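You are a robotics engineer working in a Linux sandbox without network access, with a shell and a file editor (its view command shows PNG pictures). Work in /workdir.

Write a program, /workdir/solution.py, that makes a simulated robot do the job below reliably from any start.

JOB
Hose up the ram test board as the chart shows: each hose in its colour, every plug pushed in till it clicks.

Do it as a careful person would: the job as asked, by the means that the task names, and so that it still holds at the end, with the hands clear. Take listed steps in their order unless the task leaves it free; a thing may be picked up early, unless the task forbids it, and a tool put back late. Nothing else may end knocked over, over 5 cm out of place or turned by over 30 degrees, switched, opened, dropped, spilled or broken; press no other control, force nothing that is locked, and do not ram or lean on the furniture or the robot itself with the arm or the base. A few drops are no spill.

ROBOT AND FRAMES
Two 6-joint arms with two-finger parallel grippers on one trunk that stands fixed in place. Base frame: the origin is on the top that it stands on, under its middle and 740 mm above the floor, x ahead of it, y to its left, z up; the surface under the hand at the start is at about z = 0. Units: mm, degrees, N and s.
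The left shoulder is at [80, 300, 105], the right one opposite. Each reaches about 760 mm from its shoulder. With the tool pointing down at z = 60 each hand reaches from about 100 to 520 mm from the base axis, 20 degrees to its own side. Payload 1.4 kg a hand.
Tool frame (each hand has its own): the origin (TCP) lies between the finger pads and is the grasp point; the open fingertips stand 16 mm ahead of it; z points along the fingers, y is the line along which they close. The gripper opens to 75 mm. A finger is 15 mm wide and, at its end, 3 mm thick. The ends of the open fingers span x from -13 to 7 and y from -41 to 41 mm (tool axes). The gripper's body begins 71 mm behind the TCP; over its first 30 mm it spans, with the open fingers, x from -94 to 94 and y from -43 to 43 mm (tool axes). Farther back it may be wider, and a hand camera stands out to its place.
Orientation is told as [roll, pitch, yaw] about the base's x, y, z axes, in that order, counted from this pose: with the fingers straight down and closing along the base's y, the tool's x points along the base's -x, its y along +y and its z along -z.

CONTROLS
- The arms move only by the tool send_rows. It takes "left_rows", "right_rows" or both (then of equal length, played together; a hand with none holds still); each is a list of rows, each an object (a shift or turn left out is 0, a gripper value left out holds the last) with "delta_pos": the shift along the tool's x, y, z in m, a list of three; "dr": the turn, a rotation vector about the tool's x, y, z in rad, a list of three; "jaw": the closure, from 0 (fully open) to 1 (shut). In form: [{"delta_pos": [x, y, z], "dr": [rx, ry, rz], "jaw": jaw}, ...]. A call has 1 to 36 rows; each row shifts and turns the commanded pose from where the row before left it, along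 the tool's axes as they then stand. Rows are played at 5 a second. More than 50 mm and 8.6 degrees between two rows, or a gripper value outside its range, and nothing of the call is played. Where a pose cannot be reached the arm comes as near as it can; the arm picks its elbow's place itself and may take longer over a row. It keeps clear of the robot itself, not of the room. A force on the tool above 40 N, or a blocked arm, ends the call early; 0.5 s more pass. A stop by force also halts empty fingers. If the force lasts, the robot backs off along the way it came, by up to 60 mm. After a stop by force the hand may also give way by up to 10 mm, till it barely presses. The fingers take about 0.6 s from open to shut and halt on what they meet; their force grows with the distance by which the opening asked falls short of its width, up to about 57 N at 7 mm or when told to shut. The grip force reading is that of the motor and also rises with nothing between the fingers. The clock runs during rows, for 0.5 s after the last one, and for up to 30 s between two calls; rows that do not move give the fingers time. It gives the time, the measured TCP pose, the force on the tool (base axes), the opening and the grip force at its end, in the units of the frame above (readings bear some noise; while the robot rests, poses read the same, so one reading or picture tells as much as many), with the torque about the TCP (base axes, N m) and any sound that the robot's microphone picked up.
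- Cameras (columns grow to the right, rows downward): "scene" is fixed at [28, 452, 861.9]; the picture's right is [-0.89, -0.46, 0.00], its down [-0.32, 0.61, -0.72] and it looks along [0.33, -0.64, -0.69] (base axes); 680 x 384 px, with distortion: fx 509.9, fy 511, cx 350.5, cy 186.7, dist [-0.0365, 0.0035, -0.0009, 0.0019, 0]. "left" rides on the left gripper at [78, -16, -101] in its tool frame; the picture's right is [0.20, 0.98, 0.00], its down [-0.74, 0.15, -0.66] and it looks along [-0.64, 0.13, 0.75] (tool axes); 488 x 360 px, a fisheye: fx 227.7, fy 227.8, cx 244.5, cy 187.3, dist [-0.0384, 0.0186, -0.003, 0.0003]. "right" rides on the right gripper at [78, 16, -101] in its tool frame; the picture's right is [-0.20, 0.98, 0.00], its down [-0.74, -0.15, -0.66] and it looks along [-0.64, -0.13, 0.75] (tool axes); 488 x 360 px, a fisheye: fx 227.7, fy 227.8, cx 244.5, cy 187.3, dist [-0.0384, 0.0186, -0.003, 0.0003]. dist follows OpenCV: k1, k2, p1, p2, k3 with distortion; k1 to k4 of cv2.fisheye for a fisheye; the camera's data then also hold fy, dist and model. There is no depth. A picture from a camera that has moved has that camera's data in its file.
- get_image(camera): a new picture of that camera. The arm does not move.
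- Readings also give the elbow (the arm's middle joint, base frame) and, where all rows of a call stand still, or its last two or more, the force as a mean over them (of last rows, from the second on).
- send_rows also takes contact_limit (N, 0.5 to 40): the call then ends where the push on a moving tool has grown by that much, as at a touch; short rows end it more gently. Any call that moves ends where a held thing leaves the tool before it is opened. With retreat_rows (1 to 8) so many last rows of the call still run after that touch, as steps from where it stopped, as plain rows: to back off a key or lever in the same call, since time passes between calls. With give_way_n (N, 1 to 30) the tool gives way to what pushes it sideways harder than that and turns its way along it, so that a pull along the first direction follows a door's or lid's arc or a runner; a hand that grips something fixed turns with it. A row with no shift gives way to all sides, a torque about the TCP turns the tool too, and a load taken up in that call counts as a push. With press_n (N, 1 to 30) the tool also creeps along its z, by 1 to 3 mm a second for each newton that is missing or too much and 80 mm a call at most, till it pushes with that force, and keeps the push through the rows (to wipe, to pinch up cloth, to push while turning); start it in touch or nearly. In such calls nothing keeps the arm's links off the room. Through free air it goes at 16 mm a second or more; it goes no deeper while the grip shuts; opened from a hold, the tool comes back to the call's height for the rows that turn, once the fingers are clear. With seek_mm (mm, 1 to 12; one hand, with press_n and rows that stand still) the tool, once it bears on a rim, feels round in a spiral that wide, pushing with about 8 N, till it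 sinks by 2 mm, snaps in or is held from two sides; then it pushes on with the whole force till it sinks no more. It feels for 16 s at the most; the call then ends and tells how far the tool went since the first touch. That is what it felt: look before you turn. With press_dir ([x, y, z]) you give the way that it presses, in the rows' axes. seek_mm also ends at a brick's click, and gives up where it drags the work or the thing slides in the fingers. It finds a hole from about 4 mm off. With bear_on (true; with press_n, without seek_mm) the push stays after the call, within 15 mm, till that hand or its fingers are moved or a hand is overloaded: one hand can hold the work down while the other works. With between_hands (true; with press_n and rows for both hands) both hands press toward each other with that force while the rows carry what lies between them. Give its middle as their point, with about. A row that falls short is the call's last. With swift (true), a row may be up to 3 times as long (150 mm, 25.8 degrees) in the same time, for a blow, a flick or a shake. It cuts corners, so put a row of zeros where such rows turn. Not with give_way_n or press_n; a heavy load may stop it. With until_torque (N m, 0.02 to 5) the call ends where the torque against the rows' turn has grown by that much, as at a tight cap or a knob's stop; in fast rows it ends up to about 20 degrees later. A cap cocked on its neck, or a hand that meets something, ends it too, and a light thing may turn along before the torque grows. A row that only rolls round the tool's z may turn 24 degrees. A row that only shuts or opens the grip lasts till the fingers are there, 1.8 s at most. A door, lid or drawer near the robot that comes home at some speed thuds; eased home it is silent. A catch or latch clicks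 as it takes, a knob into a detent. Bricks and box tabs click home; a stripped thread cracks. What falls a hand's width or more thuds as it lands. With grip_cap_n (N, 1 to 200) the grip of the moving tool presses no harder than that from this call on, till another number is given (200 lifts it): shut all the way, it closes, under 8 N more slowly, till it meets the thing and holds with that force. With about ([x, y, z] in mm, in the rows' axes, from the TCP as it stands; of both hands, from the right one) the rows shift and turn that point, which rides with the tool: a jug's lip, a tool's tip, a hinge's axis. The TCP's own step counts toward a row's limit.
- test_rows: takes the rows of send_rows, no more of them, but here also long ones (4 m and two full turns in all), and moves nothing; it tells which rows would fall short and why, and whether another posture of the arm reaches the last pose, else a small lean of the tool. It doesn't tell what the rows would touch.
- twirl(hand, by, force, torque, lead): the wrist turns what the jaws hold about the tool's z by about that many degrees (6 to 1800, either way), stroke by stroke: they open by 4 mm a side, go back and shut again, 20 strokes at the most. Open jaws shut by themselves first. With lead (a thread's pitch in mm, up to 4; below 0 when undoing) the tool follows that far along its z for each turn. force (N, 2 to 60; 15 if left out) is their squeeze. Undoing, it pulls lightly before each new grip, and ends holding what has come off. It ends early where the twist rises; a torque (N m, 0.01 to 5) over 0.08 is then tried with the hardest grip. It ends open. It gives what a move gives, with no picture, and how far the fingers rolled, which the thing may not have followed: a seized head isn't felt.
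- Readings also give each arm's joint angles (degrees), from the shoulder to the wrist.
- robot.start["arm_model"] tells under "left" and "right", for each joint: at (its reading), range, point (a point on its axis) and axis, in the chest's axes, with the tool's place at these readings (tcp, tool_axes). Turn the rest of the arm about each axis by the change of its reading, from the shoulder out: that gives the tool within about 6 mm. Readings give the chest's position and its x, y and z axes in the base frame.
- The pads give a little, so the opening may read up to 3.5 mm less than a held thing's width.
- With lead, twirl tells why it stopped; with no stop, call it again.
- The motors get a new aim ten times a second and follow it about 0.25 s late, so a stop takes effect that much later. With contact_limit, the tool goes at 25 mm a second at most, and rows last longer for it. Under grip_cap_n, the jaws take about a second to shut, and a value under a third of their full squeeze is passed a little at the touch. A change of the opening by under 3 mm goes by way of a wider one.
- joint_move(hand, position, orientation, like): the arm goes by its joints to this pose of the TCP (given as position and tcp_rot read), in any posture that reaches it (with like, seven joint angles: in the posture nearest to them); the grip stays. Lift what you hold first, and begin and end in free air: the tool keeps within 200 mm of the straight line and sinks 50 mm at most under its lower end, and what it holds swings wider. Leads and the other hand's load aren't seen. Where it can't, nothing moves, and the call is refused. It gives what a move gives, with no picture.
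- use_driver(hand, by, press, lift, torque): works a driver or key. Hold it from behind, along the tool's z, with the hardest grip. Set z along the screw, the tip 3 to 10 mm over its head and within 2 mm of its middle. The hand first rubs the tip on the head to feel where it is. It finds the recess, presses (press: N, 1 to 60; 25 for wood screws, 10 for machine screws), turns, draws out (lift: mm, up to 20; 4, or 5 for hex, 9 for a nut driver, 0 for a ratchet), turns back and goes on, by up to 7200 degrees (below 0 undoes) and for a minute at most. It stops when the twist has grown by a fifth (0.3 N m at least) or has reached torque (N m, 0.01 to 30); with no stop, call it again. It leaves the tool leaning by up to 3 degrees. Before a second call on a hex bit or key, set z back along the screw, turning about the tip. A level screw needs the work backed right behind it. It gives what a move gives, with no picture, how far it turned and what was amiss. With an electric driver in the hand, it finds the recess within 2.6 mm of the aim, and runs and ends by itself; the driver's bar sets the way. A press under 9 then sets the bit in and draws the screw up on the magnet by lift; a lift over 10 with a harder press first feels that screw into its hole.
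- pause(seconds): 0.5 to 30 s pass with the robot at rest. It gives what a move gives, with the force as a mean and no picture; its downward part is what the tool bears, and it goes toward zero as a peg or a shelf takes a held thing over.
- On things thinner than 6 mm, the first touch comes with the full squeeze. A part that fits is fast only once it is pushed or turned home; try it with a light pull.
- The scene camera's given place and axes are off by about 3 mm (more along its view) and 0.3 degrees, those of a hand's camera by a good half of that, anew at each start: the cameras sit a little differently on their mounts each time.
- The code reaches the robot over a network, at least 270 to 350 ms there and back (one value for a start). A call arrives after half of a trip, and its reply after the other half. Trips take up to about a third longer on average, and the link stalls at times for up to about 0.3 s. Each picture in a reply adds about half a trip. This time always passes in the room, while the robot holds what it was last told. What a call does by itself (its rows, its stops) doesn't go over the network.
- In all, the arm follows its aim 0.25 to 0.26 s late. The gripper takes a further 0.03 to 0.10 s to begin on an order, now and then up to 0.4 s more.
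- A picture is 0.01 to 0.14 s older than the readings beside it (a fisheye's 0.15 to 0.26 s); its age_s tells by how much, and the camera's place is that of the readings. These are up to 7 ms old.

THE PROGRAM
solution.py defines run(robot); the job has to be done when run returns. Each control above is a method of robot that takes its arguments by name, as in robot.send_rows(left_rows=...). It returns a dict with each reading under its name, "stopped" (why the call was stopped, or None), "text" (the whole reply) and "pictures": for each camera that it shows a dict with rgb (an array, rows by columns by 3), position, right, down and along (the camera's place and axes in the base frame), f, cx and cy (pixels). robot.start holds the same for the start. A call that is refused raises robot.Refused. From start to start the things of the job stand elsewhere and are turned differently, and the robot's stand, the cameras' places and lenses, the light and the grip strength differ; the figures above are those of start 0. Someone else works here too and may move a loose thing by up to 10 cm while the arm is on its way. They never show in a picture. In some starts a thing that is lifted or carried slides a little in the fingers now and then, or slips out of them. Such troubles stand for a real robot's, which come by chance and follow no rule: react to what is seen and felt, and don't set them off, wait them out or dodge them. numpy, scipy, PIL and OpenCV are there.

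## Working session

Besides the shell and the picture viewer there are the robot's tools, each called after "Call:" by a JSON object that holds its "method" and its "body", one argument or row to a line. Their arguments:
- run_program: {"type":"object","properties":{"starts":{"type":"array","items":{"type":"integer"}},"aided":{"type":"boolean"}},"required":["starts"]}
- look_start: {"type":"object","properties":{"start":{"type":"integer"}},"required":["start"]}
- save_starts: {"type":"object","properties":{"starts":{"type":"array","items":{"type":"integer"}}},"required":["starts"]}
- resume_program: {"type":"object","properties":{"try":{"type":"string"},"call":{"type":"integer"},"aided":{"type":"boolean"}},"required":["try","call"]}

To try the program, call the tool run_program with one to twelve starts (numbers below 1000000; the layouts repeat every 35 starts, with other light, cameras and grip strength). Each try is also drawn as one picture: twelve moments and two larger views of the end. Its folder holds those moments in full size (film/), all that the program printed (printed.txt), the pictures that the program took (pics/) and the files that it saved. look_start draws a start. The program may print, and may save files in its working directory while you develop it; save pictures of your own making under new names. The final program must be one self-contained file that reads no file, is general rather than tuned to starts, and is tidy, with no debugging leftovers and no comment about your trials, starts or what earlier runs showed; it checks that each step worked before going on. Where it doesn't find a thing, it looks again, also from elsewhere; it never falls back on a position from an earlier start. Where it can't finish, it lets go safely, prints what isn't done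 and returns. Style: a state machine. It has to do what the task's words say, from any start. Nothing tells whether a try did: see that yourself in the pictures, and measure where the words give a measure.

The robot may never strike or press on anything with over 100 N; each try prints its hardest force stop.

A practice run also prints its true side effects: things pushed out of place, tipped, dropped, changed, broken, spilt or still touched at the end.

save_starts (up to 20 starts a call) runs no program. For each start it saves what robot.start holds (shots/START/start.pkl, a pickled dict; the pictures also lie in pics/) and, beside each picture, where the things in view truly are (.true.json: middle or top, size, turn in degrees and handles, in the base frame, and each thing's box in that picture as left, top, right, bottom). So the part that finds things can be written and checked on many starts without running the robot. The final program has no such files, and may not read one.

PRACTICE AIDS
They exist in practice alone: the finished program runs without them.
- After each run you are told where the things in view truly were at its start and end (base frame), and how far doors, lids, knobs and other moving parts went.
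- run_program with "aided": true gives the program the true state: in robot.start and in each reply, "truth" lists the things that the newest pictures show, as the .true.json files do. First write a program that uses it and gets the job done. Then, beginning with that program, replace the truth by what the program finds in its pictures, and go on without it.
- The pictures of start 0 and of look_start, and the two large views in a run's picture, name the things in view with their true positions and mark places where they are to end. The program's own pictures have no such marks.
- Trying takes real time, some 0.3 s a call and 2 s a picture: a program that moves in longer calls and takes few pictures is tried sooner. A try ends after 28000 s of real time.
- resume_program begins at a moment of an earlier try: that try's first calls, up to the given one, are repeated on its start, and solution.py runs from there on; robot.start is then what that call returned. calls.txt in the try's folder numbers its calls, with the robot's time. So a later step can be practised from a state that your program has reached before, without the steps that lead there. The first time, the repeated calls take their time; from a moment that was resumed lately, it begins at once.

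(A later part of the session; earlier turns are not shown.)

```bash
cd /workdir; cat lib/20_survey.py lib/35_plugs.py lib/90_main.py
```

```text
# ---------------------------------------------------------------- the board, and the arms' true poses

PORTS = {'NOSE1': (55, 107, 41), 'TAIL1': (55, 27, 41), 'TAIL2': (55, -27, 41), 'NOSE2': (55, -107, 41), 'OUT': (-55, 145, 43),
         'P': (-55, 55, 43), 'A1': (-55, 13, 43), 'B1': (-55, -29, 43), 'A2': (-55, -71, 43), 'B2': (-55, -113, 43)}
PORT_POINTS = np.array(list(PORTS.values()), float)
PORT_HEIGHT = PORT_POINTS[:, 2].mean()


def ring_kernel(inner, outer, step):
    n = int(14 / step)
    r = np.hypot(*np.mgrid[-n:n + 1, -n:n + 1]) * step
    k = np.clip((r - inner) / step + 0.5, 0, 1) * np.clip((outer - r) / step + 0.5, 0, 1)
    return (k / k.sum()).astype(np.float32)


def find_rings(picture, T, grid):
    """Centres of the brass rings of free ports on a level grid, as seen from the camera pose T."""
    step = norm(grid[0, 1] - grid[0, 0])
    im = picture.sample(grid, T=T)
    yellow = ((im[..., 0] + im[..., 1]) / 2 - im[..., 2]) / (cv2.blur(im.mean(2), (int(25 / step),) * 2) + 25)

    def mean(image, inner, outer):
        return cv2.filter2D(image, -1, ring_kernel(inner, outer, step))

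    ring, hole = mean(yellow, 4.2, 7.8), mean(yellow, -1, 3)
    score = ring - 0.25 * hole - 0.75 * mean(yellow, 10, 13)
    clutter = np.sqrt(np.maximum(mean(yellow ** 2, 10.5, 13) - mean(yellow, 10.5, 13) ** 2, 0))
    peaks = (score == cv2.dilate(score, np.ones((11, 11)))) & (score - clutter > 0.04) & (ring - hole > 0.01)
    i, j = np.array(np.nonzero(peaks[1:-1, 1:-1])) + 1
    centres = grid[i, j]
    for before, after, axis in ((score[i - 1, j], score[i + 1, j], grid[1, 0] - grid[0, 0]),
                                (score[i, j - 1], score[i, j + 1], grid[0, 1] - grid[0, 0])):
        centres = centres + np.outer((before - after) / np.minimum(before - 2 * score[i, j] + after, -1e-9) / 2, axis)
    return centres


def is_bare(picture, port):
    """Whether the port at this place shows brass all round a dark hole."""
    centres, circle = level_grid(port, 3, 3, 0.75).reshape(-1, 1, 3), toward(np.arange(0, 360, 30))
    ring, hole = picture.sample(centres + 5.8 * circle), picture.sample(centres + circle)
    yellow = ((ring[..., 0] + ring[..., 1]) / 2 - ring[..., 2]) / (ring.mean(-1) + 25)
    brass = (yellow.min(1) > 0.165) & (picture.sample(centres + 5.8 * circle, picture.shares['orange']).mean(1) < 0.15)
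    return (brass & (np.sort(ring[..., 1], 1)[:, 1] > 1.08 * (hole[..., 1].mean(1) + 10))).any()


def match_rings(rings, ports, reach):
    """For each port the ring that it is in the best near-rigid fit (or -1), and the fit's score."""
    seen, model = rings[:, 0] + 1j * rings[:, 1], ports[:, 0] + 1j * ports[:, 1]
    pairs = np.argwhere(np.abs(seen[:, None] - model) < reach)
    best, match = 0.0, np.full(len(ports), -1)
    for n, (i, j) in enumerate(pairs):
        for k, l in pairs[:n]:
            scale = (seen[i] - seen[k]) / (model[j] - model[l]) if j != l else 0
            if abs(scale - 1) < 0.2:
                d = np.abs(((model - model[j]) * scale + seen[i])[:, None] - seen)
                score = np.exp(-(d.min(1) / 7) ** 2).sum() - 0.3 * abs(seen[i] - model[j]) / reach
                if score > best:
                    best, match = score, np.where(d.min(1) < 9, d.argmin(1), -1)
    return match, best


class Survey:
    """Kalman estimate of the board's place, the joints' sag, and each arm's joint offsets, camera mount and foot."""

    BOARD, SAG = slice(0, 3), slice(3, 7)
    JOINTS = {'left': slice(7, 13), 'right': slice(22, 28)}
    MOUNT = {'left': slice(13, 19), 'right': slice(28, 34)}
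    SHIFT = {'left': slice(19, 22), 'right': slice(34, 37)}
    WOBBLE = np.array([0.14] * 3 + [0.5] * 3)
    HOME = np.array([0.0, 25.0, 76.0, 80.0, 90.0, 0.0])

    def __init__(self, mounts):
        self.mounts = mounts
        arm = np.r_[0, 0.2, -0.7, np.zeros(9), 3, 0, 2.7]
        doubt = np.r_[0.5, 0.4, 0.5, 3.0, 2.0, 3.0, [0.15] * 3, [1.3] * 3, [1.5] * 3]
        self.x = np.r_[300, -120, 0, 0.06, 0.13, 0.2, 0.9, arm, arm]
        self.P = np.diag(np.r_[200, 200, 2, 0.02, 0.04, 0.1, 0.25, doubt, doubt] ** 2)

    def board(self, x=None):
        bx, by, yaw = (self.x if x is None else x)[self.BOARD]
        return pose(about(2, yaw), [bx, by, 0])

    def port(self, name):
        return apply(self.board(), PORTS[name])

    def error(self, hand, q, x=None):
        """By how much the true joint angles exceed their readings q."""
        x = self.x if x is None else x
        return x[self.JOINTS[hand]] + (x[self.SAG] * gravity_torques(hand, q)) @ np.eye(6)[1:5]

    def mount(self, hand, x=None):
        return nudged(self.mounts[hand], (self.x if x is None else x)[self.MOUNT[hand]])

    def foot(self, hand, x):
        """An arm is mounted so that its joints' offsets turn the tool at its home pose, but hardly shift it."""
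        read, true = forward(hand, self.HOME + np.outer([0, 1], x[self.JOINTS[hand]]))[:, :3, 3]
        return DRAWN_FOOT[hand] + read - true + x[self.SHIFT[hand]]

    def camera(self, hand, q, x):
        return shifted(forward(hand, q + self.error(hand, q, x)), self.foot(hand, x) - FOOT[hand]) @ self.mount(hand, x)

    def learn(self, hand, q, picture, free, reach):
        """Finds the free ports in a hand's picture, learns from them and sets the picture's true pose."""
        picture.T = self.camera(hand, q, self.x)
        ports = apply(self.board(), PORT_POINTS[free])
        grid = apply(self.board(), level_grid(UP * PORT_HEIGHT, 70 + reach, 160 + reach, 1.0))
        rings = find_rings(picture, picture.T, grid)
        match, score = match_rings(rings, ports, reach)
        if score < (5.2 if reach > 100 else 3.5 if reach > 20 else 1.5):
            return 0
        x = np.r_[self.x, np.zeros(6)]
        P = np.diag(np.r_[np.zeros(len(self.x)), self.WOBBLE ** 2])
        P[:-6, :-6] = self.P
        prior, T = x.copy(), picture.T
        if reach > 100:
            x[:2] += (rings[match] - ports)[match >= 0, :2].mean(0)
        for final in (False, False, True):
            points, pixels = PORT_POINTS[free][match >= 0], picture.project(rings[match[match >= 0]], T).ravel()

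            def predict(v):
                return picture.project(apply(self.board(v), points), nudged(self.camera(hand, q, v), v[-6:])).ravel()

            y, H = jacobian(predict, x, 0.01)
            noise = np.eye(len(y)) * (0.3 if final else 0.8) ** 2
            gain = P @ H.T @ np.linalg.inv(H @ P @ H.T + noise)
            x = prior + gain @ (pixels - y - H @ (prior - x))
            T = nudged(self.camera(hand, q, x), x[-6:])
            if not final:
                grid = apply(self.board(x), level_grid(UP * PORT_HEIGHT, 75, 165, 1.0))
                rings = find_rings(picture, T, grid)
                if len(rings) < 2:
                    return 0
                d = norm((apply(self.board(x), PORT_POINTS[free])[:, None] - rings)[..., :2])
                match = np.where(d.min(1) < 3, d.argmin(1), -1)
                if (match >= 0).sum() < 2:
                    return 0
        if np.sqrt(np.mean((predict(x) - pixels) ** 2)) > 1.0 or np.abs(x[-6:] / self.WOBBLE).max() > 4:
            return 0
        self.x, self.P, picture.T = x[:-6], (P - gain @ H @ P)[:-6, :-6], T
        FOOT.update({side: self.foot(side, self.x) for side in SIDE})
        return len(points)



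# ---------------------------------------------------------------- seeing plugs

WOOD = np.array([165.0, 130.0, 90.0])
SLEEVE_MIDDLE = 31.0


def wood_colour(rgb):
    """The middle colour of the bench top in a picture, if it shows enough of it."""
    pixels = rgb[::3, ::3].reshape(-1, 3).astype(float)
    r, g, b = pixels.T
    wood = pixels[(g > 60) & (r > 1.03 * g) & (r < 1.55 * g) & (b < 0.85 * g) & (b > 0.45 * g)]
    return np.median(wood, 0) if len(wood) > 0.08 * len(pixels) else None


def shares(rgb):
    """For each hose colour, and for bare metal, how much each pixel of a balanced picture belongs to it."""
    def behind(image):
        return cv2.morphologyEx(cv2.blur(image, (3, 3)), cv2.MORPH_CLOSE, cv2.getStructuringElement(cv2.MORPH_ELLIPSE, (35, 35)))

    r, g, b = rgb.astype(np.float32).transpose(2, 0, 1)
    top, warmth = np.maximum(np.maximum(r, g), b) + 1, (r - b) / (r + b + 20)
    ground = np.clip(behind(warmth), -0.2, 0.27)
    orange = np.clip(((r - g) / (r + g + 20) - 0.15) / 0.14, 0, 1)
    blue = np.clip(((ground - warmth) / (ground + 0.5) - 0.31) / 0.31, 0, 1)
    dark = np.clip((np.log(np.minimum(behind(top), 170) / top) - 0.2) / 0.4, 0, 1)
    black = dark * np.clip((0.245 - warmth) / 0.09, 0, 1) * (1 - cv2.dilate(np.maximum(blue, orange), np.ones((3, 3))))
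    metal = np.clip((0.26 - np.abs(warmth)) / 0.13, 0, 1) * np.clip((top - 65) / 35, 0, 1)
    return {'orange': orange, 'blue': blue, 'black': black, 'metal': metal, 'shade': -np.log(np.minimum(top, 190) + 10)}


def patch(lengths, widths, radius=0.0):
    """Points on a plug: behind its tip, to its side, and toward the eye, as far as they lie on a round of that radius."""
    return np.array([[s, u, np.sqrt(max(radius ** 2 - u ** 2, 0))] for s in lengths for u in widths])


# Pairs of patches, in the hose's colour and beside it: both sides of the sleeve, both of the hose, and the sleeve's end.
PATCHES = [patch(lengths, side * np.array(widths))
           for lengths, pair in (((26, 29, 32, 35), ((2.5, 4.2, 5.5), (7.5, 9.0))), ((45, 50, 55, 60, 65), ((0.5, 2.0), (4.0, 5.6))))
           for side in (1, -1) for widths in pair]
PATCHES += [patch((23.1, 24.8), (-4, -1.3, 1.3, 4), 6.5), patch((20.9, 19.2), (-4, -1.3, 1.3, 4), 7.0)]
PATCH_POINTS = np.concatenate(PATCHES) - [SLEEVE_MIDDLE, 0, 0]
PATCH_MEANS = np.repeat(np.diag([1 / len(p) for p in PATCHES]), [len(p) for p in PATCHES], 0)
METAL_POINTS = np.concatenate([patch((3, 7), (0,), 2.2), patch((13, 16, 19), (-2.5, 2.5), 7.0)]) - [SLEEVE_MIDDLE, 0, 0]


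def features(picture, colour, centres, axes):
    """For plugs with their sleeves at these centres: the contrast of each pair of patches, and the metal's showing."""
    side = unit(np.cross(axes, picture.T[:3, 3] - centres))
    frames = np.stack([axes, side, np.cross(side, axes)], 1)
    points = centres[:, None] + PATCH_POINTS @ frames
    own = picture.sample(points, picture.shares[colour]) @ PATCH_MEANS
    contrast = own[:, ::2] - own[:, 1::2]
    if colour == 'black':  # it may stand before dark things, so any step in shade counts
        shade = picture.sample(points, picture.shares['shade']) @ PATCH_MEANS
        step = shade[:, ::2] - shade[:, 1::2]
        contrast = 1.45 * step / (np.abs(step) + [0.45, 0.45, 0.25, 0.25, 0.45]) * own[:, [0, 2, 8]].mean(1, keepdims=True)
    metal = picture.sample(centres[:, None] + METAL_POINTS @ frames, picture.shares['metal']).mean(1)
    return np.column_stack([contrast, np.clip(metal / 0.5, 0.35 * np.clip(2 * axes[:, 2] - 0.4, 0, 1), 1)])


def likeness(pictures, colour, centres, axes):
    """Near 1 for a plug that shows well in all the pictures, and about a half or less where there is none."""
    parts = np.concatenate([[features(p, colour, centres[i:i + 4000], axes[i:i + 4000]) for p in pictures]
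                            for i in range(0, len(centres), 4000)], 1)
    parts = (parts + np.sqrt(parts * parts + 0.04)) / 2
    return np.exp((np.log(parts) @ [0.2, 0.2, 0.11, 0.11, 0.2, 0.18]).mean(0))


def plug_pose(centre, axis):
    side = unit(np.cross(UP + [1e-6, 0, 0], axis))
    return pose(np.column_stack([np.cross(side, axis), side, axis]), centre - SLEEVE_MIDDLE * axis)


def score_of(pictures, colour, plug):
    return likeness(pictures, colour, along(plug, SLEEVE_MIDDLE)[None], plug[None, :3, 2])[0]


def refine(pictures, colour, plug, level=False):
    """The best pose near this one, by a shrinking random search; a level plug keeps its height."""
    freedom = np.array([1, 1, 0 if level else 1])
    mean, root = np.r_[along(plug, SLEEVE_MIDDLE), plug[:3, 2]], np.diag(np.r_[3.0 * freedom, 0.15 * freedom])
    for _ in range(10):
        tries = mean + RANDOM.normal(size=(300, 6)) @ root.T
        tries[:, 3:] = unit(tries[:, 3:])
        best = tries[np.argsort(-likeness(pictures, colour, tries[:, :3], tries[:, 3:]))[:40]]
        mean = best.mean(0)
        root = np.linalg.cholesky(np.cov(best.T) + 0.15 * root @ root.T + 1e-9 * np.eye(6))
    return plug_pose(mean[:3], unit(mean[3:]))


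def find_plugs(pictures, colour, points, axes, count, level=False):
    """Scores and poses of plugs with their sleeve near one of the points and their hose along one of the axes."""
    def filled(offsets):
        return np.min([np.concatenate([p.sample(part[:, None] + offsets @ p.T[:3, :3].T, p.shares[colour]).mean(1)
                                       for part in np.array_split(points, len(points) // 30000 + 1)])
                       for p in pictures], 0) if len(points) else np.zeros(0)

    points = points[filled(np.zeros((1, 3))) > 0.4]
    ring = toward(np.arange(0, 360, 45))
    blob = filled(4 * ring) - 0.6 * filled(14 * ring)
    points = points[np.argsort(-blob)[:min(600, (blob > 0.25).sum())]]
    if not len(points):
        return []
    scores = likeness(pictures, colour, np.repeat(points, len(axes), 0), np.tile(axes, (len(points), 1)))
    scores, found = scores.reshape(len(points), -1), []
    while len(found) < count and scores.max() > 0.25:
        i, j = np.unravel_index(scores.argmax(), scores.shape)
        plug = refine(pictures, colour, plug_pose(points[i], axes[j]), level)
        found.append((score_of(pictures, colour, plug), plug))
        scores[(norm(points - points[i]) < 8) | (norm(points - along(plug, SLEEVE_MIDDLE)) < 14)] = 0
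    return sorted(found, key=lambda item: -item[0])


def trace(pictures, colour, plug):
    """Points along the first stretch of a plug's hose, by a beam search for a thin line in all the pictures."""
    paths, ways, scores = along(plug, PLUG_LENGTH)[None, None], plug[None, :3, 2], np.zeros(1)
    for _ in range(8):
        parents = np.resize(np.arange(len(paths)), 6000)
        new = unit(ways[parents] + RANDOM.normal(0, 0.17, (len(parents), 3)))
        points = paths[parents, -1:] + new[:, None] * np.array([[4.7], [9.3], [14.0]])
        scores = scores[parents] - 2 * norm(new - ways[parents]) ** 2
        for p in pictures:
            side, image = 6 * unit(np.cross(new, p.T[:3, 3] - points[:, 1]))[:, None], p.shares[colour]
            beside = np.maximum(p.sample(points + side, image), p.sample(points - side, image))
            scores += np.maximum(p.sample(points, image) - beside, 0).mean(1)
        best = np.argsort(-scores)[:150]
        paths, ways, scores = np.concatenate([paths[parents], points], 1)[best], new[best], scores[best]
    return paths[:30].mean(0)


def clutter(picture, plug):
    """How much of the places for the fingers, on both sides of a lying plug, is taken by hoses."""
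    places = apply(plug, [[4, side * y, s] for side in (1, -1) for y in (11, 14, 17) for s in (16, 21, 26, 31)])
    return sum(picture.sample(places[None], picture.shares[colour]).mean() for colour in ('orange', 'blue', 'black'))


def hidden(picture, points, room):
    """Whether each point lies outside the picture, or behind something."""
    eye, off = picture.T[:3, 3], picture.project(points) - picture.centre
    outside = (norm(off) > 0.485 * picture.rgb.shape[1]) | (off[..., 1] < 3 - picture.centre[1])
    centres, radii = (np.concatenate(parts) for parts in zip(*picture.arms))
    far = norm(centres - eye) > radii + 25
    return outside | (room.leeway(points, eye + 0 * points, (centres[far], radii[far]), 12) < 1)


# ---------------------------------------------------------------- holding plugs

BITE, HOVER = 29.0, 55.0
SLANTS = np.arange(55.0, 64.1, 3.0)  # at others, the hand's body meets the hose or its camera the table
SLANT_COSTS = np.abs(SLANTS - 61) / 4
HEADINGS = np.arange(-180.0, 180.0, 5.0)


def grip_at(slant, depth=7.0):
    """A plug's pose in the tool's frame. When the plug stands upright, the fingers lean by slant from straight down."""
    R = np.swapaxes(facing(0, slant), -1, -2)
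    return pose(R, np.array([-5, 0, depth]) - BITE * R[..., 2])


def squeezed(grip):
    """The pose that a plug between the open fingers takes when they shut, with its x pointing away from the hand."""
    R = facing(0, slant_of(grip)).T @ about(2, 180 * (slant_of(grip) < 0))
    return pose(R, along(grip, BITE) * [1, 0, 1] - BITE * R[:, 2])


def slant_of(grip):
    return np.degrees(np.arctan2(-grip[..., 0, 2], -grip[..., 2, 2]))


def holding(plugs, headings, grip):
    """Tool poses that hold plugs with this grip, turned about the plugs' axes."""
    return plugs @ pose(about(2, headings), np.zeros(3)) @ inv(grip)


def approaches(plug, headings, slants, depth, upright=0.0):
    """Tool poses on the way to a plug: hovering, close to it, and round it. Upright eases the slant farther off."""
    ease = np.clip(90 * np.sign(slants) - slants, -upright, upright)
    return np.stack([backed(holding(plug, headings, grip_at(slants + ease, depth)), HOVER),
                     holding(plug, headings, grip_at(slants + ease / 4, depth) @ pose(np.eye(3), np.multiply.outer(
                         np.sign(slants), [20, 0, 0]))),
                     holding(plug, headings, grip_at(slants, depth))], -3)


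def bulge(hand, plug, hose):
    """For each heading and slant, a cost for how near a hand that takes this plug comes to the points of its hose."""
    points, balls = apply(inv(holding(plug, HEADINGS[:, None], grip_at(SLANTS))), hose), hand_balls(hand, 40.0)
    return (np.maximum(11 - ball_distance(points, balls[:, :3], balls[:, 3]).min(-1), 0) / 5) ** 2


def twist(plugs, far_headings, finals, span):
    """By how much a hose ends up twisted that hangs from these plugs and is taken by its far plug at these headings.

    Finals are the headings that the near and the far plug end with, and span that of the way between their ports."""
    start = heading(leaning(plugs))
    across = (toward(start + 90)[..., None, :] @ plugs[..., :3, :3])[..., 0, :]
    return wrap(finals[0] + heading(across) - start - 90) + wrap(finals[1] - far_headings) - 2 * wrap(span - start)


def run(robot):
    Job(robot).run()
```

```bash
cd /workdir; cat exp/00_dev.py exp/e9.py exp/em.py exp/e10.py; cat mock_extra.py; cat snap.py q34.py q43.py q44.py q53.py ed.py
```

```text
import os, time, pickle, re, traceback
np.set_printoptions(precision=1, suppress=True, linewidth=200)
START = int(re.findall(r'start(\d+)', os.getcwd())[-1]) if 'start' in os.getcwd() else 0
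LOGF = open('log.txt', 'a'); SPY = None; PICS = {}; T0 = time.time()
def log(*a):
    print(f'[{SPY.n} {SPY.t:.0f}]' if SPY else '', *a, file=LOGF, flush=True)
class Spy:
    def __init__(s, robot):
        global SPY; SPY = s
        s.robot = robot; s.start = robot.start; s.Refused = robot.Refused; s.truth = robot.start.get('truth') or []; s.n = 0; s.t = 0; s.keys = set(robot.start)
    def __getattr__(s, name):
        def call(**kw):
            s.n += 1
            try: r = getattr(s.robot, name)(**kw)
            except s.Refused as e: log('   REFUSED', name, str(e)[:200]); raise
            s.t = r.get('t') or s.t
            if r.get('truth'): s.truth = r['truth']
            new = {k: r[k] for k in r if k not in s.keys and 'joints allow' not in k and k != 'taken' and 'mean force' not in k and 'stop' not in k and 'first touch' not in k and str(r[k]) != 'snap'}
            if new or r.get('stopped') and 'seek_mm' not in kw: log('   call', name, (r.get('stopped') or '')[:90], str(new)[:300])
            s.last = r
            return r
        return call
def plugs(colour=''):
    return sorted([t for t in SPY.truth if t['name'].endswith('hose plug') and t['name'].startswith(colour)], key=lambda t: t['centre'][0])
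def brief(ps): return [([int(v) for v in t['centre']], int(t['yaw']), t['tilt']) for t in ps]
_look = Rig.look; TAG = ['']
def look(self, hand, reach=12):
    p = _look(self, hand, reach)
    PICS[SPY.n] = dict({k: v for k, v in p.__dict__.items() if k not in ('rgb', 'shares')}, tag=TAG[0], x=self.survey.x.copy(), truth=SPY.truth, mounts=self.survey.mounts)
    p.n = SPY.n; pickle.dump(PICS, open('pics.pkl', 'wb'))
    a = self.arms[hand]
    if TAG[0] == 'calibrate' and not p.ports: log('look', hand, TAG[0], p.ports, self.survey.x[:3], 'lag', a.joints() - a.aim)
    return p
Rig.look = look
def explain(rig, joints):
    out = []
    for hand, q in joints.items():
        c, r, room, T = arm_shape(hand, q, rig.arms[hand].reading('opening')); o = OTHER[hand]
        oc, orad, _, _ = arm_shape(o, joints.get(o, rig.arms[o].goal()), rig.arms[o].reading('opening'))
        for name, d in (('hard', rig.room.hard(c[:-2]) - r[:-2]), ('arm', ball_distance(c[:-2], oc, orad) - r[:-2]), ('soft', rig.room.soft(c[:-2]) - r[:-2]), ('own', ball_distance(c[:HAND], c[HAND + NEAR_LINKS + 1:], r[HAND + NEAR_LINKS + 1:]) - r[:HAND])):
            if d.min() < 15: out.append(f'{name} {d.min():.0f}@{d.argmin()}')
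        out.append(f'{hand} {q.round()} tcp {T[:3, 3].round()} slack {slack(q):.0f};')
    shapes = {h: arm_shape(h, joints.get(h, a.goal()), a.reading('opening')) for h, a in rig.arms.items()}
    return ' '.join(out) + f' crowd {rig.crowding(joints):.2f} hose {rig.hose_crowding(joints, shapes, False):.2f} cramp {max(cramp(h, q, shapes[h]) for h, q in joints.items()):.2f}'
_route = Rig.route
def route(self, goals):
    try: way = _route(self, goals)
    except Setback:
        log('NO ROUTE from', explain(self, {h: self.arms[h].goal() for h in goals}), '\n   to', explain(self, goals))
        import sys; L = sys.exc_info()[2].tb_next.tb_frame.f_locals
        for a, b in zip(L['way'], L['way'][1:]):
            ln = L['line'](a, b); t = L['tight'](ln, 0); log('   edge', len(ln), explain(self, dict(zip(goals, ln[t.argmax()]))))
        raise
    Q = {h: np.concatenate([np.linspace(a[h], b[h], 15) for a, b in zip(way, way[1:])]) for h in goals}; t = self.crowding(Q); i = t.argmax()
    if t[i] > max(0.55, t[0] + 0.05, t[-1] + 0.05): log('   tight way', TAG[0], f'{i}/{len(t)} ends {t[0]:.2f} {t[-1]:.2f}', explain(self, {h: q[i] for h, q in Q.items()}))
    return way
Rig.route = route

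JOB = None
def parts_of(job): return dict(job=job, rig=job.rig, survey=job.survey, room=job.room, left=job.arms['left'], right=job.arms['right'])
def snapshot(job, name):
    D = {k: {a: v for a, v in o.__dict__.items() if a not in ('rig', 'arms', 'survey', 'room', 'robot')} for k, o in parts_of(job).items()}
    D['rig']['state'] = {k: v for k, v in job.rig.state.items() if k != 'pictures'}
    for k in ('seats', 'hung'):
        v = D['job'][k]; D['job'][k] = v and ([tuple(s) for s in v] if k == 'seats' else tuple(v))
    pickle.dump((name, D, SPY.t, SPY.truth), open(f'snap_{SPY.n}.pkl', 'wb'))
def restore(robot, run, n):
    name, D, t, truth = pickle.load(open(f'/workdir/runs/{run}/snap_{n}.pkl', 'rb'))
    robot.start = pickle.load(open('/workdir/shots/0/start.pkl', 'rb')); job = Job(robot); robot.keys |= set(robot.start); robot.n = n; robot.t = t; robot.truth = truth
    for k, o in parts_of(job).items(): o.__dict__.update(D[k])
    job.seats = job.seats and [Seat(*s) for s in job.seats]; job.hung = job.hung and Hung(*job.hung)
    FOOT.update({h: job.survey.foot(h, job.survey.x) for h in SIDE})
    first = [getattr(job, name)]; decide = job.decide
    def once(): return first.pop() if first else decide()
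    once.__name__ = 'decide'; job.decide = once
    return job
def main(robot, limit=1e9, patience=6, resume=None):
    global JOB, PATIENCE, LIMIT
    robot = Spy(robot); job = JOB = restore(robot, *resume) if resume else Job(robot)
    PATIENCE = patience; LIMIT = limit + robot.t
    try: job.run()
    except TimeoutError: pass
    except Exception: log(traceback.format_exc())
    log('END left', len(job.hoses), 'real', round(time.time() - T0), 'cpu', round(time.process_time()))
def traced(name):
    f = getattr(Job, name)
    def g(self, *a, **k):
        TAG[0] = name; t = time.process_time()
        if name not in ('plan', 'find_board', 'calibrate'): snapshot(self, name)
        if name not in ('search', 'plan'): log('STATE', name, self.hoses[0] if self.hoses else '', self.holders(), self.room.anchor or '')
        try: return f(self, *a, **k)
        except (Setback, SPY.Refused) as e: log('  SETBACK', name, str(e)[:150], 'line', [fr.lineno for fr in traceback.extract_tb(e.__traceback__)][1:], [fr.name for fr in traceback.extract_tb(e.__traceback__)][2:]); raise
    g.__name__ = name; setattr(Job, name, g)
for _n in 'find_board calibrate plan search pick hand_over lift_clear let_go plug_first plug_second lay_down retake unplug check finish'.split(): traced(_n)
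def near_truth(plug):
    c = along(plug, 21); ps = plugs()
    if not ps: return ''
    t = min(ps, key=lambda t: norm(c - t['centre'])); return f"truth {t['name'][:5]} {np.array(t['centre']) - c} tilt {t['tilt']} yaw {t['yaw']}"
_inspect = Job.inspect
def inspect(self, hand, guess, radius):
    log('  inspect', hand, along(guess, 21), f'hd {heading(guess[:3, 2]):.0f}')
    try: plug, pictures = _inspect(self, hand, guess, radius)
    except Setback: log('  lost; truth', brief(plugs(self.colour))); raise
    log('  found', along(plug, 21), 'off', along(plug, 21) - along(guess, 21), f'hd {heading(plug[:3, 2]):.0f} tilt {np.degrees(np.arccos(plug[2, 2])):.0f} scores', [round(float(score_of([p], self.colour, plug)), 2) for p in pictures], near_truth(plug))
    for p in pictures: PICS[p.n]['plug'] = plug
    if self.rig.dangling: P = self.held(); log(f'  held {P[:3, 3]} x_z {P[2, 0]:.2f} rise {np.degrees(np.arcsin(P[2, 2])):.0f} drift', (plug[:3, 3] - hanging(P)[0]) @ about(2, heading(leaning(P))))
    return plug, pictures
Job.inspect = inspect
_refine = refine
def refine(pictures, colour, plug, level=False):
    out = _refine(pictures, colour, plug, level)
    if len(pictures) == 4 or len(pictures) == 1 and TAG[0] == 'pick': PICS[pictures[-1].n]['plug'] = out; log('  exact', along(out, 21) - along(plug, 21), f'{np.degrees(norm(out[:3, 2] - plug[:3, 2])):.1f}', [round(float(score_of([p], colour, out)), 2) for p in pictures])
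    return out
_take = Job.take
def take(self, hand, plug, pictures, tool, opening):
    try: _take(self, hand, plug, pictures, tool, opening)
    finally:
        a = self.arms[hand]; T = a.tool()
        log('  take', hand, 'op', a.reading('opening'), f'hd {heading(T[:3, 1]) - 90:.0f}', '' if a.grip is None else f'slant {slant_of(a.grip):.0f} at {along(a.grip, BITE)} tipz {apply(T, [[-13, 0, 16], [7, 0, 16]])[:, 2].min():.1f} crowd {self.rig.crowding({hand: a.goal()}, reaching=True):.2f}')
        if a.grip is not None and len(self.holders()) == 2 and TAG[0] == 'hand_over':
            o = self.arms[OTHER[hand]]; P = o.tool() @ o.grip; log(f'  twist {130 * self.twist_cost(o.hand, P, heading(T[:3, 2])) ** .5:.0f} holder at {P[:3, 3]} rise {np.degrees(np.arcsin(P[2, 2])):.0f} hd {heading(P[:3, 2]):.0f}')
Job.take = take
def tipstate(arm, truth=False):
    port = JOB.survey.port(JOB.seat(arm.hand).port); P = arm.tool() @ arm.grip; R = about(2, heading(arm.tool()[:3, 2]))
    s = f"{(P[:3, 3] - port) @ R} lean {np.degrees(P[:3, 2] @ R)[:2]} op {arm.reading('opening')} {SPY.last.get('heard') or ''}"
    if truth and plugs():
        SPY.get_image(camera=arm.hand); t = min(plugs(), key=lambda t: norm(along(P, 21) - t['centre'])); s += f" truth {(t['centre'] - along(P, 21)) @ R} z {t['centre'][2]} tilt {t['tilt']}"
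    return s
_feel, _push, _sync = Arm.feel, Arm.push, Arm.sync
def feel(self, plug, radius, rows):
    log('  PORT', JOB.seat(self.hand).port, self.hand, f'hd {heading(self.tool()[:3, 2]):.0f} slant {slant_of(self.grip):.0f} hover', tipstate(self, True), '|', explain(self.rig, {self.hand: self.goal()}))
    _feel(self, plug, radius, rows); log('   felt', radius, tipstate(self))
def push(self, plug, force, tilt):
    _push(self, plug, force, tilt); log('   push', force, tipstate(self, 'snap' not in str(SPY.last.get('heard'))))
def sync(self):
    was, q, t = self.adrift, self.joints(), SPY.t; _sync(self)
    if was: log('   sync', self.hand, self.joints() - q, round(SPY.t - t, 1))
Arm.feel, Arm.push, Arm.sync = feel, push, sync

_jaws = Arm.jaws
def jaws(self, opening):
    out = _jaws(self, opening)
    if not opening and not PLUG_GRIP < out < MORE_THAN_PLUG:
        SPY.get_image(camera=self.hand); T = self.tool(); log('  closure', out, 'truth in tool', [(apply(inv(T), t['centre']).round(), t['name'][:4]) for t in plugs() if norm(t['centre'] - T[:3, 3]) < 70])
    return out
Arm.jaws = jaws
_choose = Rig.choose
def choose(self, poses, cost, limit=0.7, **options):
    out = _choose(self, poses, cost, limit, **options)
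    import sys; who = sys._getframe(1).f_code.co_name
    if out[0] is None and who in ('stations', 'meeting', 'approach', 'hoist', 'view', 'rest') + WATCH:
        if not len(cost): log('  NO CANDIDATES', who); return out
        J = {h: inverse(h, T if T.ndim == 4 else T[:, None]) for h, T in poses.items()}; sl = np.min([slack(q).min(1) for q in J.values()], 0); ok = np.flatnonzero(sl > 10 - 8 * limit)[:1500]
        if not len(ok): log('  NO CHOICE', who, 'best slack', sl.max().round(1), {h: q[sl.argmax()][slack(q[sl.argmax()]).argmin()] for h, q in J.items()}); return out
        t = self.crowding({h: q[ok] for h, q in J.items()}, **options); i = t.max(1).argmin()
        log('  NO CHOICE', who, len(ok), t[i].round(2).tolist(), explain(self, {h: q[ok[i], t[i].argmax()] for h, q in J.items()}))
    return out
Rig.choose = choose; WATCH = ()

_make_plan = make_plan
def make_plan(rig, hoses, colours):
    order, seats = _make_plan(rig, hoses, colours)
    log('PLAN', [h[1] for h in order], [f'{s.hand} {s.port} hd {HEADINGS[s.costs.min(1).argmin()]:.0f} c {s.costs.min():.1f}' for s in seats]); return order, seats
_trace = trace; HOSE = [None]
def trace(pictures, colour, plug):
    HOSE[0] = out = _trace(pictures, colour, plug)
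    for p in pictures: PICS[p.n]['hose'] = out
    return out
_approach = Job.approach
def approach(self, hand, plug, costs, opening):
    steps, cost = _approach(self, hand, plug, costs, opening)
    if steps is not None:
        b = hand_balls(hand, 40.); log(f'  approach cost {cost:.1f} clear {ball_distance(apply(inv(steps[2]), HOSE[0]), b[:, :3], b[:, 3]).min() - 3:.0f} bulge {norm(apply(inv(plug), HOSE[0][-1])[:2]):.0f} slant {slant_of(inv(steps[2]) @ plug):.0f} tight {self.rig.crowding({hand: inverse(hand, steps)}, reaching=True, opening=opening).max():.2f}')
    return steps, cost
Job.approach = approach
_stations = Job.stations
def stations(self, hand, grip, steps, costs):
    st, wait = _stations(self, hand, grip, steps, costs); o = self.arms[OTHER[hand]]; P = forward(o.hand, wait) @ o.grip; H = st[2] @ grip
    log(f'  wait at {(P[:3, 3] - H[:3, 3]) @ H[:3, :3]} axis {P[:3, 2] @ H[:3, :3]} tension {tension(st[:3] @ grip, P[None] + 0 * st[:3]).max():.2f}', explain(self.rig, {hand: inverse(hand, st[2]), o.hand: wait})); return st, wait
Job.stations = stations
_is_bare = is_bare
def is_bare(picture, port):
    out = _is_bare(picture, port); i = norm(apply(JOB.survey.board(), PORT_POINTS) - port).argmin()
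    if out != JOB.room.free[i]: log('   port', list(PORTS)[i], 'BARE' if out else 'free but not seen so')
    return out
_play = Rig.play; DQ = []
def play(self, paths, opening=None, **options):
    n = {h: len(a.barred) for h, a in self.arms.items()}
    try: _play(self, paths, opening, **options)
    except Setback:
        for h in paths:
            if len(self.arms[h].barred) > n[h] or 'force' in (SPY.last.get('stopped') or '') or 'block' in (SPY.last.get('stopped') or ''):
                log('   CUT', explain(self, {h: self.arms[h].goal()}), 'path', paths[h][::max(len(paths[h]) // 4, 1)].round().tolist(), 'other', self.arms[OTHER[h]].goal(), 'F', self.arms[h].reading('force'))
        raise
    for h in paths: a = self.arms[h]; DQ.append((h, a.joints(), a.aim, a.reading('force'), a.reading('moment')))
    pickle.dump(DQ, open('dq.pkl', 'wb'))
    if SPY.t > LIMIT: raise TimeoutError
Rig.play = play; LIMIT = 1e9

def run(robot): main(robot, 2500, 20)

def run(robot): main(robot, 4000, 12)

FAULTS = {107: [('inspect', 'hand_over', 3, 0)], 110: [('push_in', 'plug_first', 2, 0)], 114: [('push_in', 'plug_first', 3, 1)],
          126: [('seatings', 'plug_second', 2, 0)], 122: [('push_in', 'plug_second', 4, 0)], 103: [('push_in', 'plug_second', 1, 0), ('inspect', 'hand_over', 4, 0)]}
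def faulty(name):
    f = getattr(Job, name)
    def g(self, hand, *a, **k):
        for fault in FAULTS.get(START, []):
            if fault[:3] == (name, TAG[0], len(self.room.links)) and self.holders():
                FAULTS[START].remove(fault); h = self.holders()[0] if len(self.holders()) == 1 else OTHER[hand] if fault[3] else hand
                log('  INJECT', fault, h, self.arms[h].plug()[:3, 3])
                self.rig.take(SPY.send_rows(**{h + '_rows': [{'jaw': 0.55}] * 10 + [{'jaw': 1.0}] * 5})); log('   opening', self.arms[h].reading('opening'))
                break
        return f(self, hand, *a, **k)
    setattr(Job, name, g)
for _n in ('inspect', 'push_in', 'seatings'): faulty(_n)
def run(robot): main(robot, 2500, 20)
# oracle world for the kinematic mock
W={'loose':[], 'free':None}
for t in {tuple(t['centre']):t for t in Mock().start['truth'] if t['name'].endswith('air hose')}.values():
    c=np.array(t['corners'],float); i,j=np.unravel_index(norm(c[:,None]-c).argmax(),(4,4)); ax=unit((c[j]-c[i])*[1,1,0])
    if not any(h[0]==t['name'].split()[0] and norm(h[1][0][:3,3]+h[1][1][:3,3]-c[i]-c[j])<25 for h in W['loose']):
        W['loose'].append((t['name'].split()[0],[plug_pose(c[i]*[1,1,0]+7.5*UP-11*ax,ax),plug_pose(c[j]*[1,1,0]+7.5*UP+11*ax,-ax)]))
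def world(colour):
    J=G['JOB']; out=[p for c,ps in W['loose'] if c==colour for p in ps]
    if J.rig.dangling: a=J.arms[J.rig.dangling]; out.append(pose(np.eye(3),hanging(a.tool()@a.grip,np.array([30,-45,15]))[0]))
    if J.room.reached_for: out.append(pose(np.eye(3),J.room.seated(J.room.anchor)[:3,3]))
    if W['free'] is not None and colour==J.colour: out.append(W['free'])
    return out
def find_plugs(pictures,colour,points,axes,count,level=False):
    return [(0.9,p) for p in world(colour) if len(points) and norm((points-along(p,31))[:,:2 if len(pictures)==1 else 3]).min()<6]
G['find_plugs']=find_plugs; G['_refine']=lambda pictures,colour,plug,level=False: plug; G['score_of']=lambda *a: 0.9; G['clutter']=lambda *a: 0
_t=G['_take']
def _take(self,hand,plug,*a):
    _t(self,hand,plug,*a); W['loose']=[h for h in W['loose'] if min(norm(p[:3,3]-plug[:3,3]) for p in h[1])>1]; W['free']=None
G['_take']=_take
_ld=Job.lay_down
def lay_down(self):
    r=_ld(self); W['free']=self.chosen[1]; return r
Job.lay_down=lay_down
G['_trace']=lambda pictures,colour,plug: along(plug,np.linspace(42,154,25)[:,None])+np.linspace(0,1,25)[:,None]**2*np.random.normal(0,12,3)
FAULT=os.environ.get('FAULT',''); W['n']=0; W['bare']=set()
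def fault(s,r):
    J=G['JOB']; tag=G['TAG'][0]
    for h in SIDE:
        if tag=='pick' and s.o[h]==13.5 and J.arms[h].grip is None and min(norm(along(p,29)-s.T[h][:3,3]) for p in world(J.colour))>30: s.o[h]=r[h+'_opening']=4.6
    if tag=='plug_second' and J.holders() and len(J.room.links)==2 and not W['n']:
        h=J.holders()[0]
        if FAULT=='slip': W['n']=1; s.o[h]=r[h+'_opening']=0
        if FAULT=='slide': W['n']=1; s.o[h]=r[h+'_opening']=4.6
        if FAULT=='pop': W['n']=1; r['heard']='pop'; W['bare']={J.room.links[0][0]}
def _is_bare(picture,port):
    J=G['JOB']; i=norm(apply(J.survey.board(),PORT_POINTS)-port).argmin(); name=list(PORTS)[i]
    if J.room.free[i]: W['bare'].discard(name)
    return J.room.free[i] or name in W['bare']
G['_is_bare']=_is_bare
_up=Job.unplug
def unplug(self): W['bare']=set(); return _up(self)
Job.unplug=unplug
G['shares']=lambda rgb:None; G['pickle']=type('P',(),{'dump':staticmethod(lambda *a:None)}); G['PATIENCE']=5
if len(W['loose'])!=5: print('hoses known',[h[0] for h in W['loose']])
from dev import *
class Rb:
    class Refused(Exception): pass
    start=pickle.load(open('/workdir/shots/0/start.pkl','rb'))
def snap(run,start,n):
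    name,D,t,truth=pickle.load(open(f'{rundir(run,start)}/snap_{n}.pkl','rb')); job=Job(Rb)
    for k,o in dict(job=job,rig=job.rig,survey=job.survey,room=job.room,left=job.arms['left'],right=job.arms['right']).items(): o.__dict__.update(D[k])
    job.seats=job.seats and [Seat(*s) for s in job.seats]; job.hung=job.hung and Hung(*job.hung)
    FOOT.update({h:job.survey.foot(h,job.survey.x) for h in SIDE}); job.truth=truth
    return job
from dev import *
run=int(sys.argv[1]); ims=[]
for a in sys.argv[2:]:
    s,ns=a.split(':'); d=rundir(run,int(s))
    fs=sorted(glob.glob(d+'/pics/*.png'),key=lambda f:int(os.path.basename(f).split('_')[0]))[3:]
    by=dict(zip([int(l.split()[0]) for l in open(d+'/calls.txt') if 'get_image' in l],fs))
    for n in map(int,ns.split(',')):
        k=min(by,key=lambda m:abs(m-n)); ims.append(label(cv2.imread(by[k])[...,::-1].copy(),f'{s}:{k}'))
sheet(ims,3)
from dev import *
import time
class Rb:
    class Refused(Exception): pass
    start=pickle.load(open('/workdir/shots/0/start.pkl','rb'))
for B in [(385,30),(235,-120),(235,-170),(235,-20),(285,-170),(385,-270),(385,-220),(335,-220),(385,-70),(385,-120),(335,-120),(335,-170)]:
    rig=Rig(Rb); rig.survey.x[:2]=B; rig.room.board_found()
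    for a in rig.arms.values(): a.doubt=0
    hoses=list(HOSES); t=time.time(); print(B)
    while hoses:
        hoses,seats=make_plan(rig,hoses,{h[0] for h in hoses}); s=''
        for k,seat in enumerate(seats):
            i,j=np.unravel_index(seat.costs.argmin(),seat.costs.shape); st=seat_steps(rig.room,seat.port,grip_at(SLANTS))[i,j]; sh=arm_shape(seat.hand,inverse(seat.hand,st),20.)
            soft=(rig.room.soft(sh.centres[:,:-2])-sh.radii[:-2]); 
            s+=f'{seat.hand:5} {seat.port:5} hd {HEADINGS[i]:4.0f} sl {SLANTS[j]:.0f} c {seat.costs.min():4.1f} phi {wrap(HEADINGS[i]-heading(rig.survey.port(seats[1-k].port)-rig.survey.port(seat.port))):4.0f} soft {soft.min():4.0f}@{soft.min(0).argmin():2d} | '
        print('   ',s); rig.room.links=rig.room.links+[hoses.pop(0)[1:]]
    print('   ',round(time.time()-t,1))
from dev import *
class Rb:
    class Refused(Exception): pass
    start=pickle.load(open('/workdir/shots/0/start.pkl','rb'))
def rig_for(B,links):
    rig=Rig(Rb); rig.survey.x[:2]=B; rig.room.board_found(); rig.room.links=links
    for a in rig.arms.values(): a.doubt=0
    return rig
def terms(rig,hand,port,hd,sl,op=20.):
    g=grip_at(np.array([sl])); st=seat_steps(rig.room,port,g)[list(HEADINGS).index(hd),0]; q=inverse(hand,st); sh=arm_shape(hand,q,op)
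    hard=rig.room.hard(sh.centres[:,:-2])-sh.radii[:-2]; soft=rig.room.soft(sh.centres[:,:-2])-sh.radii[:-2]; pr=q[2]+18*bending(hand,q[2],g[0])
    print(hand,port,hd,sl,'hard',(1-hard/sh.room[:-2]).max(1),hard.argmin(1),'soft',soft.min(1),'cramp',cramp(hand,q,sh),'press',cramp(hand,pr,arm_shape(hand,pr,13.)).round(2),q[2].round(),pr.round())
if __name__=='__main__':
    rig=rig_for((230,-120),[('OUT','P'),('TAIL2','A2')])
    for sl in (55.,57.5,58.,58.5,61.): 
        for op in (20.,13.5): terms(rig,'left','B2',-75.,sl,op)
    c=seat_costs(rig,'left','B2',grip_at(SLANTS)); print(np.c_[HEADINGS,c][c.min(1)<50])
    rig=rig_for((242,-22),[('OUT','P'),('TAIL2','A2'),('TAIL1','A1')])
    c=seat_costs(rig,'right','B1',grip_at(SLANTS)); print(np.c_[HEADINGS,c][c.min(1)<50])
    for op in (20.,13.5): terms(rig,'right','B1',100.,61.,op)
from q44 import *
def table(B,links,ports):
    rig=rig_for(B,links); print(B,links)
    for port in ports:
        for hand in SIDE:
            c=seat_costs(rig,hand,port,grip_at(SLANTS)); st=seat_steps(rig.room,port,grip_at(SLANTS)); sq=rig.room.squash(hand,st[:,:,2])
            ok=np.flatnonzero(c.min(1)<50)
            print('  ',hand,port,' '.join(f'{HEADINGS[i]:.0f}/{SLANTS[c[i].argmin()]:.0f}:{c[i].min():.1f}({sq[i,c[i].argmin()]:.1f})' for i in ok[::(2 if len(ok)>12 else 1)]))
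for B in [(230,-120),(228,-166)]:
    table(B,[],['TAIL2','A2','NOSE2','B2'])
    table(B,[('TAIL2','A2')],['NOSE2','B2'])
    table(B,[('NOSE2','B2')],['TAIL2','A2'])
def sub(path, old, new, count=1):
    path='/workdir/'+path; s=open(path).read(); assert old in s, (path, old); open(path,'w').write(s.replace(old,new,count))
def swap(path, start, end, new):
    path='/workdir/'+path; s=open(path).read(); a=s.index(start); b=s.index(end,a) if end else len(s); open(path,'w').write(s[:a]+new+s[b:])
```

```bash
cd /workdir; grep -E "PORT|felt|push|STATE lay|STATE retake|take |found" runs/020_start105/log.txt | cut -c1-200 | sed -n 1,70p
```

```text
[53 186]   found [ 168.3 -461.4   11.4] off [0.6 0.3 3.9] hd -11 tilt 85 scores [0.89, 0.83] truth orang [-0.3  0.4 -3.4] tilt 91 yaw -100.0
[58 203]   take right op 13.2 hd -11 slant 61 at [-6.2  0.  11.2] tipz 0.3 crowd 0.95
[67 242]   found [156.4 -14.4  99.8] off [-42.4 -26.6  11.6] hd -31 tilt 9 scores [0.71, 0.74] truth orang [ 0.6 -0.6 -2.8] tilt 6 yaw 133.0
[74 264]   take left op 15.0 hd -41 slant 61 at [-4.1  0.   7.5] tipz 92.6 crowd 0.59
[80 283]   PORT NOSE2 right hd 50 slant 61 hover [1.4 0.9 6.1] lean [ 0.2 -0.2] op 13.2  truth [-5.1  1.4  3.9] z 72.0 tilt 3 | right [-31.  16. 110.  39.  30. -72.] tcp [ 432. -386.   77.] slack 28; 
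[81 291]    felt 9 [ 4.1 -1.8 -3.6] lean [-0.3  0.7] op 13.1 
[82 296]    push 14 [  6.   -1.6 -10. ] lean [ 0.  -0.1] op 13.1 snap
[84 300] STATE lay_down ('orange', 'NOSE2', 'B2') ['left'] NOSE2
[89 316] STATE retake ('orange', 'NOSE2', 'B2') [] NOSE2
[94 334]   found [ 256.3 -248.8   12.8] off [ 1.7 45.2 -7.4] hd -11 tilt 43 scores [0.73, 0.67] truth orang [-0.3  0.8  5.2] tilt 32 yaw 140.0
[101 355]   take right op 14.6 hd -20 slant 61 at [-5.3  0.   6.9] tipz 8.5 crowd 0.22
[109 378]   PORT B2 right hd 30 slant 61 hover [ 1.4 -1.9  7.7] lean [0.2 0.1] op 14.5  truth [-3.8  1.6  4.3] z 76.0 tilt 15 | right [-43. -15. 142.  26.  33. -58.] tcp [ 324. -387.   80.] slack 31; 
[110 386]    felt 9 [-1.9 -0.9 -5.9] lean [ 1.5 -0.5] op 14.5 
[112 391]    push 14 [-2.5 -2.  -8.1] lean [0.7 0.4] op 14.5  truth [-3.2  2.3  4.1] z 60.0 tilt 15
[114 399]    push 18 [-2.1 -2.2 -9.2] lean [0.5 0.9] op 14.3  truth [-3.5  2.3  4.2] z 59.0 tilt 15
[117 405]   PORT B2 right hd 30 slant 61 hover [6.  0.7 6.6] lean [-4.8 -0.3] op 14.3  truth [-4.2  1.3  4.5] z 75.0 tilt 20 | right [-45. -15. 146.  19.  28. -57.] tcp [ 325. -386.   77.] slack 26; c
[118 413]    felt 9 [ 5.5  2.  -4.7] lean [-4.8 -0.6] op 14.3 
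[120 418]    push 14 [ 7.4  1.9 -4.7] lean [-5.7  0. ] op 14.2  truth [-4.3  1.7  3.8] z 63.0 tilt 21
[122 427]    push 18 [ 8.1  2.6 -4.7] lean [-5.6  0.4] op 14.3  truth [-4.5  1.7  3.8] z 63.0 tilt 22
[127 439]   PORT B2 right hd 30 slant 61 hover [-4.  -0.5  6.8] lean [ 4.4 -0.2] op 14.2  truth [-3.9  1.5  4.3] z 75.0 tilt 12 | right [-42. -15. 139.  30.  37. -59.] tcp [ 321. -389.   80.] slack 35
[128 447]    felt 9 [-5.3  1.7 -4.3] lean [ 4.8 -0.9] op 13.8 
[130 452]    push 14 [-4.9  0.9 -4.2] lean [ 4.2 -0. ] op 13.7  truth [-3.3  1.3  4.3] z 64.0 tilt 13
[132 461]    push 18 [-3.  -2.  -9.1] lean [4.1 1. ] op 13.5  truth [-3.   1.5  4.2] z 59.0 tilt 14
[137 473]   PORT B2 right hd 30 slant 61 hover [ 0.1 -0.5  6.5] lean [ 0.4 -0.3] op 13.4  truth [-3.8  2.3  4.5] z 75.0 tilt 18 | right [-43. -15. 142.  26.  33. -58.] tcp [ 323. -388.   79.] slack 31
[139 489]    felt 14 [-2.4 -0.7 -6. ] lean [ 1.5 -0.4] op 13.3 
[141 494]    push 14 [-3.1 -2.3 -7.6] lean [0.7 0.5] op 13.3  truth [-4.   2.1  3.6] z 60.0 tilt 18
[143 503]    push 18 [-1.8 -1.5 -8.6] lean [0.5 0.2] op 13.3  truth [-4.3  0.9  3.6] z 59.0 tilt 18
[148 515]   PORT B2 right hd 30 slant 61 hover [ 7.8 -0.1  6.4] lean [-6.4 -0.4] op 13.3  truth [-4.6  1.7  3.7] z 74.0 tilt 25 | right [-46. -15. 146.  17.  26. -56.] tcp [ 326. -387.   78.] slack 24
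[150 531]    felt 12 [-1.1 -1.2 -7.1] lean [-4.4 -1.5] op 13.2 
[152 536]    push 14 [-1.5 -1.6 -7.6] lean [-6.4 -0.3] op 13.2  truth [-4.3  1.3  3.7] z 60.0 tilt 25
[154 545]    push 18 [-1.8 -1.9 -8.2] lean [-6.5 -0.2] op 13.2  truth [-4.   1.6  4.3] z 60.0 tilt 25
[158 554]   PORT B2 right hd 30 slant 61 hover [-7.3 -0.3  6.3] lean [ 7.3 -0.3] op 13.2  truth [-3.4  2.4  4.9] z 75.0 tilt 11 | right [-41. -15. 138.  33.  40. -59.] tcp [ 319. -390.   79.] slack 37
[160 570]    felt 12 [-8.5  0.6 -3.7] lean [ 7.7 -0.8] op 13.2 
[162 575]    push 14 [-7.7  0.6 -4.2] lean [ 6.9 -0.3] op 13.2  truth [-4.3  1.1  4.3] z 64.0 tilt 11
[164 584]    push 18 [-7.2  0.4 -4.4] lean [ 6.5 -0.1] op 13.2  truth [-3.7  0.8  4.5] z 64.0 tilt 12
[166 588]   SETBACK plug_second the plug does not go into B2 line [1716, 2046, 1676] ['g', 'push_in']
```

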